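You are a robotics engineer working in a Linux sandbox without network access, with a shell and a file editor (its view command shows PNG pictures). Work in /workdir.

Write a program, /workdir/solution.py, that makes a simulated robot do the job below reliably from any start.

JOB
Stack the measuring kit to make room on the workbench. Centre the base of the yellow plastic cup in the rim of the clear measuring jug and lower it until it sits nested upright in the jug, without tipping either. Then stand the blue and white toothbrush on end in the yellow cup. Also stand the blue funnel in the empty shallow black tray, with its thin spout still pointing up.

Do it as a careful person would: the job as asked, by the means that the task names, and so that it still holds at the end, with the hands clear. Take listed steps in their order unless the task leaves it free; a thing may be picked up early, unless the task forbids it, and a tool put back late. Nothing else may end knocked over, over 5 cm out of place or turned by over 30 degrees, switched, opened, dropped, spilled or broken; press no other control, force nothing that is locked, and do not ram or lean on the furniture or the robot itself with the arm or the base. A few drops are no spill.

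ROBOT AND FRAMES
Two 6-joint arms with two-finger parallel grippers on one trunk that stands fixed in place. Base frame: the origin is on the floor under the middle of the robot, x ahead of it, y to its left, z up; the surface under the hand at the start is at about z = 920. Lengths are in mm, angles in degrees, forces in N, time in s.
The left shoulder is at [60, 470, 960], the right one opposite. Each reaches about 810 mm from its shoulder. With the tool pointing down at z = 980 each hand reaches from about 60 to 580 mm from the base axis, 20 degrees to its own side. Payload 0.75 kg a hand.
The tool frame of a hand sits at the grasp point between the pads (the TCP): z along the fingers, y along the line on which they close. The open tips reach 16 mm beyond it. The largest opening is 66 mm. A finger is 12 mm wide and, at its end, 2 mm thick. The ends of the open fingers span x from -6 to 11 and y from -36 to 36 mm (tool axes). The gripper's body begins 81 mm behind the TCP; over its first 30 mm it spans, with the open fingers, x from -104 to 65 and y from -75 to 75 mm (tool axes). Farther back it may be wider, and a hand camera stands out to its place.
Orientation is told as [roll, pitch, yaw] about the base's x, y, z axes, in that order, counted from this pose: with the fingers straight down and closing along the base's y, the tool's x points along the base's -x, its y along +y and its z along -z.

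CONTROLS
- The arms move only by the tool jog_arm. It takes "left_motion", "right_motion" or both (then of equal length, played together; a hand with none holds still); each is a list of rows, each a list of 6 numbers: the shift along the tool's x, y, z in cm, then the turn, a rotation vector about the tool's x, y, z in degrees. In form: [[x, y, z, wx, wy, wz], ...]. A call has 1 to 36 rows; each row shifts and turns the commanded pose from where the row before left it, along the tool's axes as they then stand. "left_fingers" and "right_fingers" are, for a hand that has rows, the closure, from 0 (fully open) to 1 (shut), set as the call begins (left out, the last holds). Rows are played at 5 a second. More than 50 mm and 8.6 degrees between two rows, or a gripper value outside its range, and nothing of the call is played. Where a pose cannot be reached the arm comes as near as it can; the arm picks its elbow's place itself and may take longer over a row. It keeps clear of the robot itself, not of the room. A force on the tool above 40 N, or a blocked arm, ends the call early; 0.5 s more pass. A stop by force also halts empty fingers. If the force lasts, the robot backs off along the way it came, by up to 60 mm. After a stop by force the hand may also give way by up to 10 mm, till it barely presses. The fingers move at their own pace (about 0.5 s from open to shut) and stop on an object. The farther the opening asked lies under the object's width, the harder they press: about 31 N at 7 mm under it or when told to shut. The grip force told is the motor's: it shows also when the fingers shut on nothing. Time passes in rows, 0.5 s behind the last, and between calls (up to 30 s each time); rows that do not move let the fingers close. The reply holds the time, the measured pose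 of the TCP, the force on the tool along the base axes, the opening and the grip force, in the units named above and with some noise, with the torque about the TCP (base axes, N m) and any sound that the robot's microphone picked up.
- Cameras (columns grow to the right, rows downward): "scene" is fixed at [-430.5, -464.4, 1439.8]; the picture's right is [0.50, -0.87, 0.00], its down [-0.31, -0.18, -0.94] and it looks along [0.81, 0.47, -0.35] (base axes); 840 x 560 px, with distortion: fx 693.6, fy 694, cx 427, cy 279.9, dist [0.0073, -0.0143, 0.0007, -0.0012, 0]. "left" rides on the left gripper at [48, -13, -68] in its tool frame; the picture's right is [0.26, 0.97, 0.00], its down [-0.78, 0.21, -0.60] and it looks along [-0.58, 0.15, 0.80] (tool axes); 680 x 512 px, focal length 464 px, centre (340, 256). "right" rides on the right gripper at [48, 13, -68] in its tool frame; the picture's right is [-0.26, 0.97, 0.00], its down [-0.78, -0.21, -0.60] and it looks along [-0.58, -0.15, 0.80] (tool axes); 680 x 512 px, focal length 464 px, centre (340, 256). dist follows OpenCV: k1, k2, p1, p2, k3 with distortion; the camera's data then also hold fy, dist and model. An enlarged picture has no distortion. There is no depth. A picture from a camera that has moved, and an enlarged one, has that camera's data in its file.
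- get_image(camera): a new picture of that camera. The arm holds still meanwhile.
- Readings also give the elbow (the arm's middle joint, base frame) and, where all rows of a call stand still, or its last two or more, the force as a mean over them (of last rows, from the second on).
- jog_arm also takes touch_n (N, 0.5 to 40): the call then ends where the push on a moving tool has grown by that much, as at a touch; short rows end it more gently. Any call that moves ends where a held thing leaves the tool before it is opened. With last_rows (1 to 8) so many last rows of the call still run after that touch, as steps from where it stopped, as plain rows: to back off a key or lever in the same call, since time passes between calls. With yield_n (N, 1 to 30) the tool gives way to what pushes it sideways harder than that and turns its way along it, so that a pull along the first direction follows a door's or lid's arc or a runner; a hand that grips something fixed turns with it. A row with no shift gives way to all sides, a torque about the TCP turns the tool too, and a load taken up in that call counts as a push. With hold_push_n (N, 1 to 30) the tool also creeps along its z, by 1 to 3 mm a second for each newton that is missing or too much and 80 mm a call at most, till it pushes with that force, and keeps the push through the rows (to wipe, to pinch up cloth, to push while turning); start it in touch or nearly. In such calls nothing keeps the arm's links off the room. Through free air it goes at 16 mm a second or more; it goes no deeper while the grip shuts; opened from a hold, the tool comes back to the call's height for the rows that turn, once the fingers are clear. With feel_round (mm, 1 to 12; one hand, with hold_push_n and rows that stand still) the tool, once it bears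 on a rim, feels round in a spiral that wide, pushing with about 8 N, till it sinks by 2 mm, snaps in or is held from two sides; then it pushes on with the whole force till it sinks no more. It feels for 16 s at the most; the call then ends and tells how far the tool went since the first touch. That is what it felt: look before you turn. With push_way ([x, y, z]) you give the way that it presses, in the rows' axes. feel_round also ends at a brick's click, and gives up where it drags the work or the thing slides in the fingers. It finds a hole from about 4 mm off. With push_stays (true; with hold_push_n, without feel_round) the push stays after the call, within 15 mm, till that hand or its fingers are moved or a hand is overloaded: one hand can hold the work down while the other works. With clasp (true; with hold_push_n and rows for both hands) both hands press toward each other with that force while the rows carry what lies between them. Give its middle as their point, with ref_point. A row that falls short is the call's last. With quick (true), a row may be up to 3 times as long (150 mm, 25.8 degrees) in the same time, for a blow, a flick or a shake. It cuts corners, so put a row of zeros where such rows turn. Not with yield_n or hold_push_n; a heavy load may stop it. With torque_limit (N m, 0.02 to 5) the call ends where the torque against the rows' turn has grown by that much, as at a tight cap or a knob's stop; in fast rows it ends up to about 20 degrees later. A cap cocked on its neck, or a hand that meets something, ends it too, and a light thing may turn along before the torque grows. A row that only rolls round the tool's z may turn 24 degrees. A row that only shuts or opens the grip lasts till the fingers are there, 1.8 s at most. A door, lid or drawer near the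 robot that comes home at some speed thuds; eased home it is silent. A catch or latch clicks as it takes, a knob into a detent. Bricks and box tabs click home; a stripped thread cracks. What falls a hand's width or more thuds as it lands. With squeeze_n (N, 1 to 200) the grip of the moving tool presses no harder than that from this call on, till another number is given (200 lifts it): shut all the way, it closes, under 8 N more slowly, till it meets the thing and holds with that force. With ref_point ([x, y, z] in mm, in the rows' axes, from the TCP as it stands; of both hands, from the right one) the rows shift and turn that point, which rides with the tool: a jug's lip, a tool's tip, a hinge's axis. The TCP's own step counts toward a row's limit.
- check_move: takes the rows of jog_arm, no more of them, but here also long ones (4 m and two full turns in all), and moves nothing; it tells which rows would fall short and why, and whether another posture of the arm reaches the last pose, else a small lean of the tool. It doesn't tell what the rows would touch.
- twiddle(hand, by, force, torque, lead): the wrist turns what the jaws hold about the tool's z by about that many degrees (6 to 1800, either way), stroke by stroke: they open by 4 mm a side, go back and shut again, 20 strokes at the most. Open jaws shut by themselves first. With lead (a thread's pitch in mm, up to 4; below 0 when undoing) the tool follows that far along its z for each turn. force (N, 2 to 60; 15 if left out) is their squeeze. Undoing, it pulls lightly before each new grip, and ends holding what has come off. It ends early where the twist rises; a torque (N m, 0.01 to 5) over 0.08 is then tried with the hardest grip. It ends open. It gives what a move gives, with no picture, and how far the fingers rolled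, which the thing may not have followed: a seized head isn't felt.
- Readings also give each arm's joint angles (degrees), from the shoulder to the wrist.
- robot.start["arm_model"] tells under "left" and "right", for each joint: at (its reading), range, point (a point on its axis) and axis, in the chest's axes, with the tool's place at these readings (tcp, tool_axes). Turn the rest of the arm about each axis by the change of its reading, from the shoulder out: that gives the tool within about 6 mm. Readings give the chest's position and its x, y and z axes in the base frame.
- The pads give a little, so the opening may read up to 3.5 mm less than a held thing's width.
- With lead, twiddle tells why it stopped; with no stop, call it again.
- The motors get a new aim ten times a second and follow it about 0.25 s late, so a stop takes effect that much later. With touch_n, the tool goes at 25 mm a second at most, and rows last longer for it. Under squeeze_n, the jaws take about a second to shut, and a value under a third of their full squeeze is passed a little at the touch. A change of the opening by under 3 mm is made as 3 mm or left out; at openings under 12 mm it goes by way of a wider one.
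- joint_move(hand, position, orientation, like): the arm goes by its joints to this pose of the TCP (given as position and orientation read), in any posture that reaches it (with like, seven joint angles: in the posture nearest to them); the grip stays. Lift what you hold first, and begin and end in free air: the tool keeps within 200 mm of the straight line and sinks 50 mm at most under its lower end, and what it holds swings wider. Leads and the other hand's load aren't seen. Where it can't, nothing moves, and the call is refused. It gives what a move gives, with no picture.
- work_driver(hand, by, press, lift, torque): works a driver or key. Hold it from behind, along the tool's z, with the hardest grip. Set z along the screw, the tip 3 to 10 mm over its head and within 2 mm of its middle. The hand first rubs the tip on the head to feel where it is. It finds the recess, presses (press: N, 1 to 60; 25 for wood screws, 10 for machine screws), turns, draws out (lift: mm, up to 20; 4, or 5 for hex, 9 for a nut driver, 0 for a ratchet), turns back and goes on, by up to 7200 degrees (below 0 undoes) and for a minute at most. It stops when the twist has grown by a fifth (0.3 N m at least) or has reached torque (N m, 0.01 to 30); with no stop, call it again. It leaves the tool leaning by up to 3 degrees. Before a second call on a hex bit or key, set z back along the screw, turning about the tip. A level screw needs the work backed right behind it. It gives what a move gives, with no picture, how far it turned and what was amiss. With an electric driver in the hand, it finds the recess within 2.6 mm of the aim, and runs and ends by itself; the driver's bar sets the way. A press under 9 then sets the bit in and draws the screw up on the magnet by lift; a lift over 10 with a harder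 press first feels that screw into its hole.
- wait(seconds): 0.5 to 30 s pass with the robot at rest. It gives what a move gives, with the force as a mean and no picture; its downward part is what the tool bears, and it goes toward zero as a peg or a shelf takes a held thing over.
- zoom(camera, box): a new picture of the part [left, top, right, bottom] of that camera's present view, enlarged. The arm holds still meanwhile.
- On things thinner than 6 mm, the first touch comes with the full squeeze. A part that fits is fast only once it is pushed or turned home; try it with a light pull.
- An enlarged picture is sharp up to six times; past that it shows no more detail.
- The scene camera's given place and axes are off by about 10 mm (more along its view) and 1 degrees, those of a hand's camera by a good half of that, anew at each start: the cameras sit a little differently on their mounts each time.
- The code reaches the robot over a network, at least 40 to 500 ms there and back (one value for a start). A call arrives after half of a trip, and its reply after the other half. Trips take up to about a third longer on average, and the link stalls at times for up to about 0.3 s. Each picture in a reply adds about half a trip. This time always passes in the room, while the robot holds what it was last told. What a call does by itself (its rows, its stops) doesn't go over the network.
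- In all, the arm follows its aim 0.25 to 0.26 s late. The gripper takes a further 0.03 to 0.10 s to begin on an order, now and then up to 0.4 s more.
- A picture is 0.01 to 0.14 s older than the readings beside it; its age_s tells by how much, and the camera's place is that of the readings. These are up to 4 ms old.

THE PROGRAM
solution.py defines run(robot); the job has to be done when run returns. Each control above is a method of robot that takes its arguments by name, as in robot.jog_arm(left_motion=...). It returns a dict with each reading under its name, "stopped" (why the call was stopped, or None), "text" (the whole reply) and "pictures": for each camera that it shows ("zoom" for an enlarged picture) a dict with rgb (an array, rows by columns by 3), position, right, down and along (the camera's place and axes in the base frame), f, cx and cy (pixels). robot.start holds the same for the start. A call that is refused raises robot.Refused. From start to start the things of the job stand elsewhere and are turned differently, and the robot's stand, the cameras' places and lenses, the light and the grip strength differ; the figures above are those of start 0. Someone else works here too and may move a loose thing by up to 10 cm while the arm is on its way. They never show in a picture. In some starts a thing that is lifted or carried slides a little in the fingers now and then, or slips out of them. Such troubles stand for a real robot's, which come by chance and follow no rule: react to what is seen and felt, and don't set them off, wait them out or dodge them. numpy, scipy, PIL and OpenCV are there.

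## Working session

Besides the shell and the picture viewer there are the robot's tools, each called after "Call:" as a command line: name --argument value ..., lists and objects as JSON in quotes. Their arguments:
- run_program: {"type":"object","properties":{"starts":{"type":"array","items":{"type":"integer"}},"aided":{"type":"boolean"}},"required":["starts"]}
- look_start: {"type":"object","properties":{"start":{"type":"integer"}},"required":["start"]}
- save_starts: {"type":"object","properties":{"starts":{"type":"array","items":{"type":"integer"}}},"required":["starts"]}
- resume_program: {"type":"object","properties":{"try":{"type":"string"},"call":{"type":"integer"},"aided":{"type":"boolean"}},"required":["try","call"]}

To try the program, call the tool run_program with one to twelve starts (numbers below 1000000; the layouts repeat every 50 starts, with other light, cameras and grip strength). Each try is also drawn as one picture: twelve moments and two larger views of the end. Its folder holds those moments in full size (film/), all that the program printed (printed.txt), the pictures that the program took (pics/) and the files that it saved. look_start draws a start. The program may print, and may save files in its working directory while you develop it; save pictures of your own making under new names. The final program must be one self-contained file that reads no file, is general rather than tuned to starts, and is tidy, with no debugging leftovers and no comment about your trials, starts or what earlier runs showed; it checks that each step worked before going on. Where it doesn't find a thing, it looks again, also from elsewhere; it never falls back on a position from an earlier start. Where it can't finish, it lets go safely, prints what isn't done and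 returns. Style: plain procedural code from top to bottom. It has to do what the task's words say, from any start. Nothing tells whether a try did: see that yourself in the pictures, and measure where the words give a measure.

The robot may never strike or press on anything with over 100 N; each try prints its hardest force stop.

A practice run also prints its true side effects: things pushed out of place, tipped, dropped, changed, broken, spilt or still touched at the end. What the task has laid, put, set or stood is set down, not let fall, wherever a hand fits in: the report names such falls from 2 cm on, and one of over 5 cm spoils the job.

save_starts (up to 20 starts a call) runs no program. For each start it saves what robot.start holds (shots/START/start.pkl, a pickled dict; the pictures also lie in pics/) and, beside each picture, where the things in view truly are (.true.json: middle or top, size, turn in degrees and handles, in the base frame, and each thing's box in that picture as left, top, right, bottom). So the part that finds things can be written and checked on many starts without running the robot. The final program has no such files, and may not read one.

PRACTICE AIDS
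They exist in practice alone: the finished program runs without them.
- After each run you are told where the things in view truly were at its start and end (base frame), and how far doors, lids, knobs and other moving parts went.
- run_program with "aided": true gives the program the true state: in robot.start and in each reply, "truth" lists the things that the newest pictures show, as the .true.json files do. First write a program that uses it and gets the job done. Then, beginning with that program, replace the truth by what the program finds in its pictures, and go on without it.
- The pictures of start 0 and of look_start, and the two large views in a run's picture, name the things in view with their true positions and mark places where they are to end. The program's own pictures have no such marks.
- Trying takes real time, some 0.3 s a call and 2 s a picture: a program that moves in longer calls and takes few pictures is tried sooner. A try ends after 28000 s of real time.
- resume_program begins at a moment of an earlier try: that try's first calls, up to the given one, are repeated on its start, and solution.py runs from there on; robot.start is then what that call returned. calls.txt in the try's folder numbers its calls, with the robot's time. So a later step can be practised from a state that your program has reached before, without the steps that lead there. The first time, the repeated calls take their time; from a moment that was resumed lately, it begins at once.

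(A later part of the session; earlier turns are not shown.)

View /workdir/v/a.jpg

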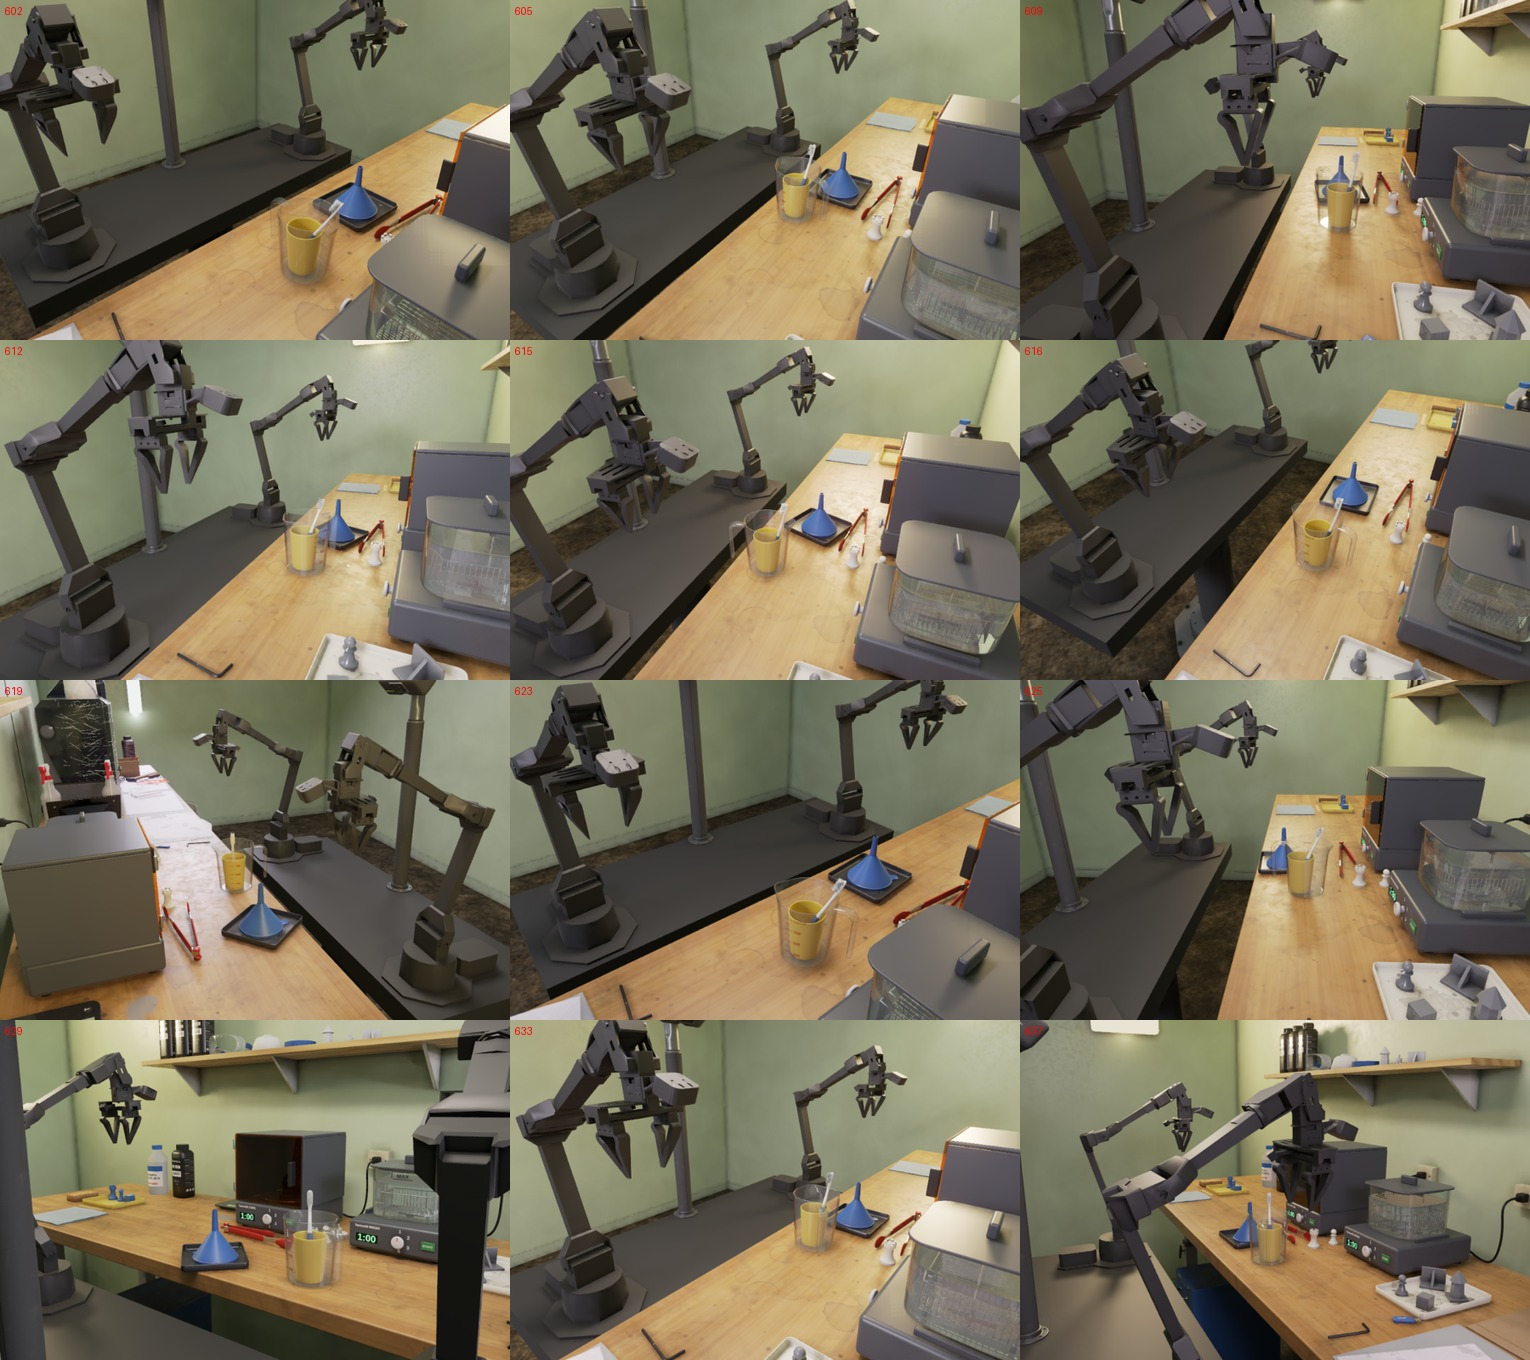

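View /workdir/runs/025_start609/film.png

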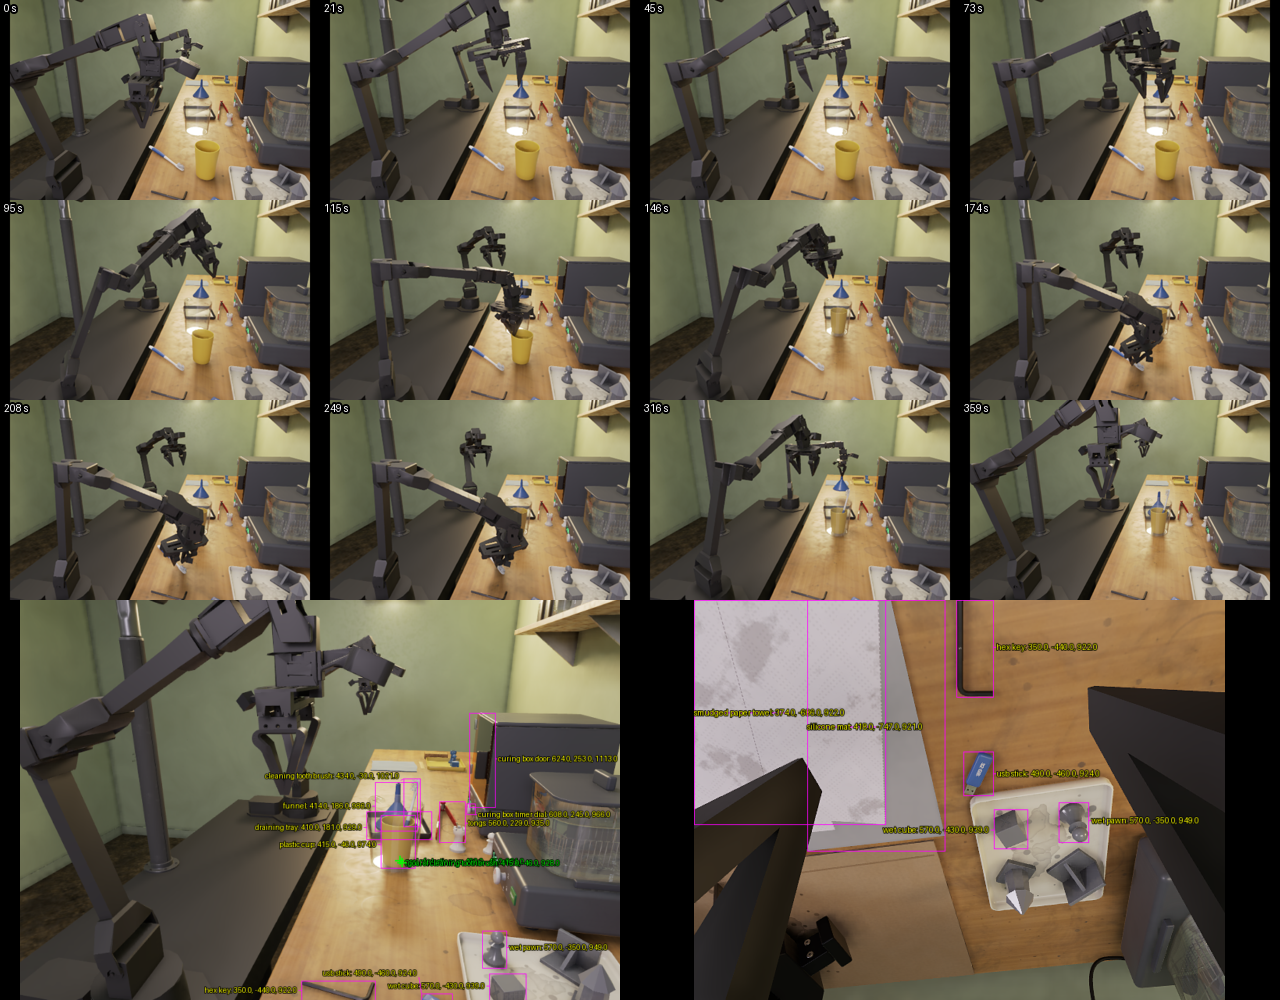

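```bash
cd /workdir && grep -n "^def " solution.py | sed -n 60,140p; ls runs/025_start625/pics | grep png | tr '\n' ' '; echo; ls runs/025_start637/pics | grep png | tr '\n' ' '
```

```text
546:def best_place(scores, step, area):
552:def find_round(thing, discs, views, area, floor, lift):
562:def find_cup(views, area, floor=0.0):
566:def find_nested_cup(views, area):
570:def find_funnel(views, area):
584:def refit(name, pose, view):
599:def find_tray(views, area):
614:def tray_outline(view, tray):
619:def in_tray(view, funnel):
626:def find_brush(views, area):
642:def shades(view):
647:def circle_score(views, radius, width, height, step, area):
660:def find_jug(views, area):
669:def jug_around(view, cup):
677:def stands_in(view, cup):
690:def map_heights(views):
704:def hand_points(arm, gap):
713:def into_jug(points, jug, margin):
721:def onto_jug(points, jug):
727:def into_room(points, scene):
733:def note_height(scene, point, radius, height):
738:def crowding(arm, scene, pose, gap):
746:def raised(pose, height):
750:def relative(frame, pose):
754:def carried(frame, held):
758:def aimed(arm, point, pixel, axes, z):
766:def plan_descent(arm, held, jug):
790:def plan_cup_grasp(arm, scene):
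804:def plan_brush_descent(arm, scene, held, start):
825:def astride(arm, brush, lean, spin, along):
832:def brush_approach(brush, grasp):
839:def brush_crowding(arm, scene, brush, grasp):
845:def plan_brush_grasp(arm, scene, brush):
855:def plan_brush_fetch(arm, scene):
871:def plan_funnel_place(arm, scene, held):
883:def plan_funnel_grasp(arm, scene):
899:def apart(first, second):
903:def reachable(arm, pose):
913:def rise(arm, z=TRAVEL, speed=25):
918:def travel(arm, pose, gap=None, z=TRAVEL, speed=40):
925:def overhead(arm, point, z):
933:def locate(arm, scene, name):
952:def post(arm, scene, name, pitch, attempt):
966:def watch(arm, scene, name):
993:def holds(arm, name):
997:def close_in(arm, scene, name, grasp, far, near):
1016:def pinch(arm, scene, name):
1026:def in_hand(arm, name, held, views):
1039:def brush_in_hand(arm, held, view):
1057:def follow(arm, poses, speed, learn=True):
1069:def let_go(arm, name):
1083:def take_cup(arm, scene):
1098:def peek_at_jug(arm, scene, entry):
1106:def lower_cup(arm, observer, scene, held):
1142:def nest_cup(arm, observer, scene):
1160:def take_brush(arm, scene, grasp):
1171:def lower_brush(arm, observer, scene, held):
1198:def fetch_brush(arm, scene, grasp, place):
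1206:def stand_brush(arm, observer, scene):
1231:def take_funnel(arm, scene):
1243:def lower_funnel(arm, observer, scene, held):
1268:def stand_funnel(arm, observer, scene):
1284:def look_round(robot, right, left):
1299:def run(robot):
000_left.png 000_right.png 000_scene.png 002_right.png 004_right.png 007_right.png 010_right.png 013_right.png 015_right.png 018_right.png 020_right.png 024_left.png 026_left.png 029_left.png 031_left.png 034_left.png 037_left.png 040_left.png 042_left.png 046_right.png 048_right.png 051_left.png 055_right.png 061_right.png 067_right.png 071_right.png 072_left.png 074_right.png 086_right.png 088_left.png 090_right.png 095_right.png 097_right.png 113_left.png 115_left.png 124_right.png 126_left.png 128_left.png 131_right.png 134_left.png 138_left.png 143_left.png 147_right.png 148_left.png 156_left.png 
000_left.png 000_right.png 000_scene.png 002_right.png 004_right.png 007_right.png 009_right.png 012_right.png 014_right.png 016_right.png 019_right.png 021_left.png 024_left.png 026_left.png 029_left.png 031_left.png 034_left.png 036_left.png 039_left.png 042_right.png 044_right.png 047_left.png 051_right.png 058_right.png 063_right.png 067_right.png 068_left.png 071_right.png 087_right.png 089_left.png 091_right.png 095_right.png 098_right.png 113_left.png 115_left.png 125_right.png 128_left.png 130_left.png 132_right.png 136_left.png 139_left.png 141_left.png 144_left.png 146_right.png 149_left.png 153_left.png 158_left.png 162_right.png 163_left.png 171_left.png 
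```

```bash
cd /workdir && sed -n '/^def nest_cup/,$p' solution.py | head -420
```

```text
def nest_cup(arm, observer, scene):
    for attempt in range(7):
        view = locate(arm, scene, 'cup')
        jug = view and jug_around(view, scene['cup'])
        if jug:
            scene['jug'], scene['nested cup'] = jug, find_nested_cup([view], around(jug[0], 100))
            return bool(scene['nested cup'])
        if not view or attempt == 6 or not locate(arm, scene, 'jug'):
            return False
        post(observer, scene, 'jug', 28, attempt)
        held = take_cup(arm, scene)
        if held:
            lower_cup(arm, observer, scene, held)
        let_go(arm, 'cup')


# ---------------------------------------------------------------- the toothbrush

def take_brush(arm, scene, grasp):
    """Pinch the brush, the fingertips just on the bench, and lift it; returns how it lies in the hand, or None."""
    grasp = close_in(arm, scene, 'brush', grasp, brush_approach(scene['brush'], grasp), 22 * UP)
    if not (grasp and go(arm, raised(grasp, 7), 8)):
        return None
    settle(arm, raised(grasp, 7), 1.2)
    go(arm, raised(grasp, -2), 3, gap=20, learn=False)
    set_fingers(arm, 20)
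    return pinch(arm, scene, 'brush')


def lower_brush(arm, observer, scene, held):
    """Turn the held brush upright over the cup, lower its end to the cup's floor and open the fingers."""
    if not rise(arm, 1210, 20):
        return
    for k in range(6):
        poses = plan_brush_descent(arm, scene, held, tool(arm))[0]
        if not go(arm, reachable(arm, raised(poses[0], 0 if k else 28)), 20, straight=k > 0):
            return
        jug = relative(scene['nested cup'], scene['jug'])
        view, state = watch(observer, scene, 'nested cup')
        scene['jug'] = carried(scene['nested cup'], jug)
        before, held = held, brush_in_hand(arm, held, view)
        if state == 'gone' or not held:
            return
        if k and state == 'still' and np.linalg.norm(placed(held, (0, 0, -95)) - placed(before, (0, 0, -95))) < 6:
            break
    else:
        return
    poses = plan_brush_descent(arm, scene, held, tool(arm))[0]
    if not follow(arm, poses[1:4], 12):
        return
    follow(arm, poses[4:], 4, learn=False)
    set_fingers(arm, 24)
    position, axes = tool(arm)
    go(arm, reachable(arm, (position - 45 * axes[:, 2], axes)), 12)


def fetch_brush(arm, scene, grasp, place):
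    """Lay the brush down at a place from which it can be stood up clear of the jug."""
    held = take_brush(arm, scene, grasp)
    if held and travel(arm, raised(place, 30), speed=25):
        arm['picked'], scene['brush'] = place, carried(place, held)
    let_go(arm, 'brush')


def stand_brush(arm, observer, scene):
    for attempt in range(9):
        post(observer, scene, 'nested cup', 32, attempt)
        if not locate(arm, scene, 'brush'):
            return False
        scene.setdefault('brush at first', scene['brush'])
        grasp, cost = plan_brush_grasp(arm, scene, scene['brush'])
        fetch = cost > 18 and plan_brush_fetch(arm, scene)
        if fetch and fetch[2] < cost - 12:
            fetch_brush(arm, scene, *fetch[:2])
            continue
        held = take_brush(arm, scene, grasp)
        if held:
            lower_brush(arm, observer, scene, held)
        let_go(arm, 'brush')
        view = held and locate(arm, scene, 'nested cup')
        if view and stands_in(view, scene['nested cup']):
            note_height(scene, scene['jug'][0], 80, 200)
            return True
        scene['jug'] = view and jug_around(view, scene['nested cup']) or scene['jug']
    return False


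# ---------------------------------------------------------------- the funnel

def take_funnel(arm, scene):
    """Pinch the funnel's spout and lift it; returns how it lies in the hand, or None."""
    grasp = plan_funnel_grasp(arm, scene)
    back = unit(grasp[1][:, 0] * [1, 1, 0])
    grasp = close_in(arm, scene, 'funnel', grasp, 76 * UP + 70 * back, 50 * UP + 20 * back)
    if not (grasp and go(arm, grasp, 10)):
        return None
    settle(arm, grasp, 1.5)
    held = pinch(arm, scene, 'funnel')
    return held and in_hand(arm, 'funnel', held, [look(arm)])


def lower_funnel(arm, observer, scene, held):
    """Carry the held funnel over the tray, lower it to the tray's floor and open the fingers."""
    if not rise(arm, tip(arm)[2] + 35, 12):
        return
    for _ in range(5):
        pose = plan_funnel_place(arm, scene, held)[0]
        if not go(arm, reachable(arm, raised(pose, 45)), 15):
            return
        view, state = watch(observer, scene, 'tray')
        held = in_hand(arm, 'funnel', held, [view, look(arm)])
        if state == 'gone' or not held:
            return
        if state == 'still':
            break
    else:
        return
    above = reachable(arm, raised(plan_funnel_place(arm, scene, held)[0], 22))
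    if not go(arm, above, 8):
        return
    settle(arm, above, 2)
    go(arm, raised(above, -23), 5, learn=False)
    set_fingers(arm, 36)
    scene['funnel'] = scene['tray']


def stand_funnel(arm, observer, scene):
    for attempt in range(7):
        view = locate(arm, scene, 'funnel')
        if view and in_tray(view, scene['funnel']):
            return True
        if not view or attempt == 6 or not locate(arm, scene, 'tray'):
            return False
        post(observer, scene, 'tray', 16, attempt)
        held = take_funnel(arm, scene)
        if held:
            lower_funnel(arm, observer, scene, held)
        let_go(arm, 'funnel')


# ---------------------------------------------------------------- the job

def look_round(robot, right, left):
    """Calibrate both arms and find the things of the job."""
    for arm in (right, left):
        arm['views'] = [look(arm, robot.start['pictures'][arm['hand']])] + survey(arm)
        calibrate(arm)
    link(right, left)
    scene = {name: FINDERS[name](arm['views'], WORKPLACE)
             for arm, names in ((right, ('cup', 'jug', 'brush')), (left, ('funnel', 'tray'))) for name in names}
    scene['heights'] = map_heights(right['views'] + left['views'])
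    for name, along, radius in (('cup', 0, 55), ('brush', -35, 55)):
        if scene[name]:
            note_height(scene, placed(scene[name], (0, 0, along)), radius, 0)
    return scene


def run(robot):
    right, left = new_arm(robot, 'right'), new_arm(robot, 'left')
    scene = look_round(robot, right, left)
    nested = nest_cup(right, left, scene)
    done = {'the cup nested in the jug': nested,
            'the toothbrush stood in the cup': nested and stand_brush(right, left, scene),
            'the funnel stood in the tray': stand_funnel(left, right, scene)}
    for arm in (right, left):
        travel(arm, station(arm, *SURVEY[0]), OPENING)
    for step, worked in done.items():
        print(('done: ' if worked else 'NOT done: ') + step)
```

```bash
cd /workdir && sed -n 1083,1141p solution.py; python3 - <<'E'
from PIL import Image, ImageDraw
sel={'625':['071_right','072_left','074_right','086_right','088_left','090_right','124_right','126_left'],
     '637':['067_right','068_left','071_right','087_right','089_left','091_right','125_right','128_left']}
for s,names in sel.items():
    M=Image.new('RGB',(4*425,2*320))
    for i,n in enumerate(names):
        im=Image.open(f'runs/025_start{s}/pics/{n}.png').convert('RGB').resize((425,320),Image.LANCZOS)
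        ImageDraw.Draw(im).text((5,5),s+' '+n,fill=(255,0,0)); M.paste(im,((i%4)*425,(i//4)*320))
    M.save(f'v/chk_{s}.jpg',quality=92)
E
```

```text
def take_cup(arm, scene):
    """Pinch the cup's wall and lift it; returns how it lies in the hand, or None."""
    grasp = plan_cup_grasp(arm, scene)
    grasp = close_in(arm, scene, 'cup', grasp, 80 * UP + 35 * unit(grasp[1][:, 0] * [1, 1, 0]), 37 * UP)
    if not (grasp and go(arm, grasp, 10)):
        return None
    settle(arm, grasp, 2)
    planned = pinch(arm, scene, 'cup')
    held = planned and in_hand(arm, 'cup', planned, [look(arm)])
    if held and (TIP - held[0]) @ held[1][:, 2] > (TIP - planned[0]) @ planned[1][:, 2] + 5:
        print('the fingers hold too little of the cup')
        return None
    return held


def peek_at_jug(arm, scene, entry):
    """Carry the cup to where the hand's camera sees the jug past it; whether it is found from there."""
    pose = aimed(arm, scene['jug'][0] + 90 * UP, (520, 95), entry[1], entry[0][2] + 5)
    seen = go(arm, reachable(arm, pose), 20) and find_jug([look(arm)], around(scene['jug'][0], 200))
    scene['jug'] = seen or scene['jug']
    return bool(seen)


def lower_cup(arm, observer, scene, held):
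    """Centre the held cup over the jug, lower it to the jug's floor and open the fingers."""
    if not rise(arm, 1185, 20):
        return
    peeked = False
    for _ in range(5):
        entry = plan_descent(arm, held, scene['jug'][0])[0][0]
        if not go(arm, reachable(arm, entry), 20):
            return
        before, held = held, in_hand(arm, 'cup', held, [look(arm)])
        if not held:
            return
        state = watch(observer, scene, 'jug')[1]
        if state == 'gone' and not peeked:
            peeked = peek_at_jug(arm, scene, entry)
            if not peeked:
                return
        elif state != 'moved' and np.linalg.norm(held[0] - before[0]) < 6:
            break
    else:
        return
    poses = plan_descent(arm, held, scene['jug'][0])[0]
    held = follow(arm, poses[1:5], 12) and in_hand(arm, 'cup', held, [look(arm)])
    if not held:
        return
    poses = plan_descent(arm, held, scene['jug'][0])[0]
    if not follow(arm, poses[5:7], 8):
        return
    settle(arm, poses[6], 1.5)
    follow(arm, poses[7:], 4, learn=False)
    set_fingers(arm, 12)
    follow(arm, [reachable(arm, raised(tool(arm), 20)), poses[4], poses[3]], 10)
    set_fingers(arm, 24)
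    scene['cup'] = scene['jug']
```

View /workdir/v/chk_625.jpg

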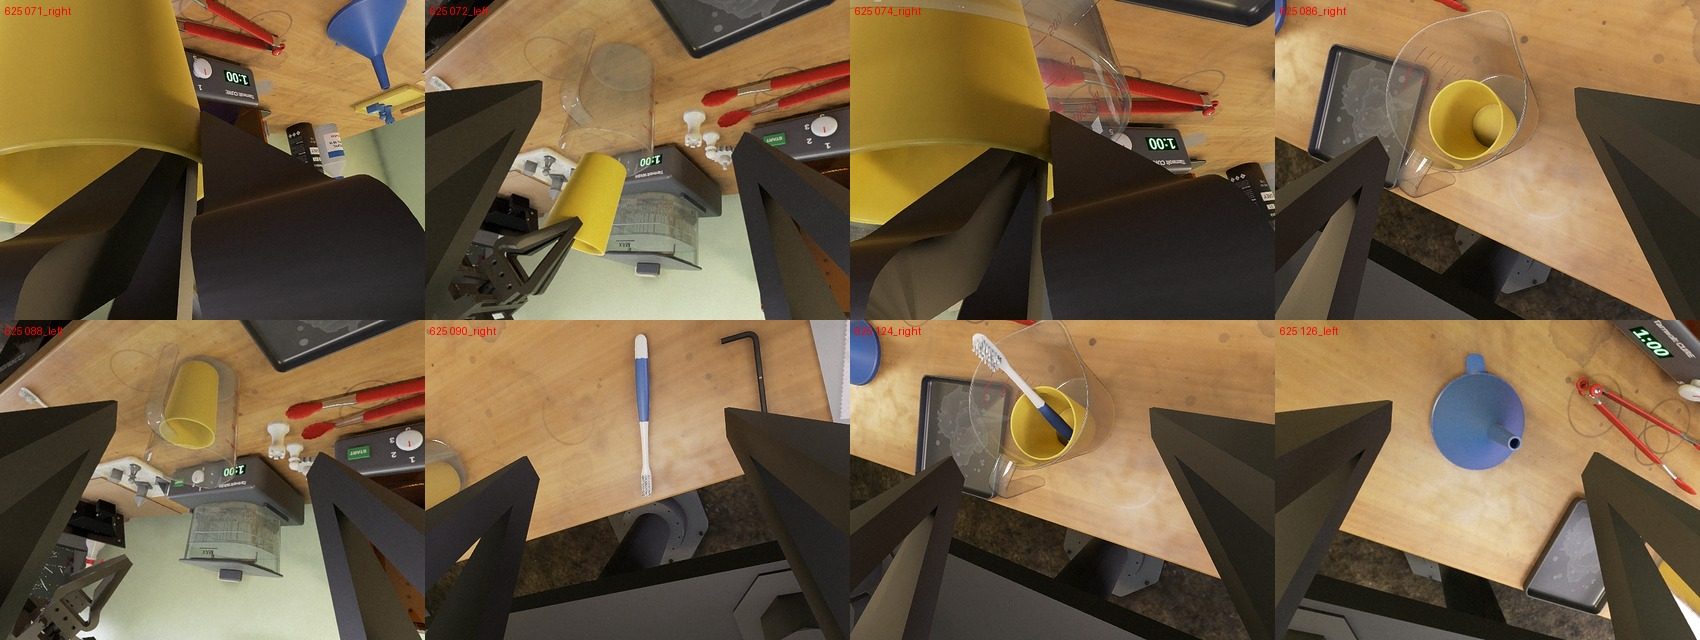

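View /workdir/v/chk_637.jpg

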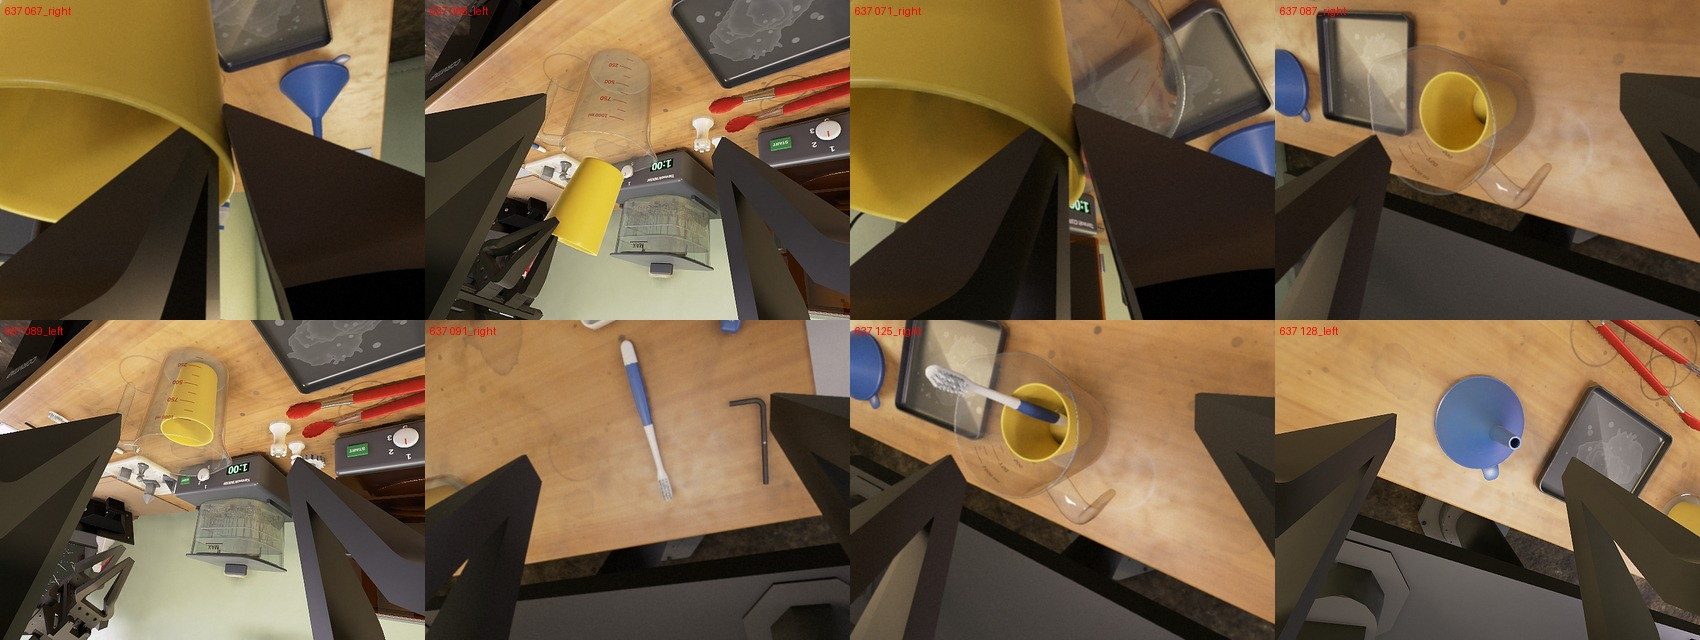

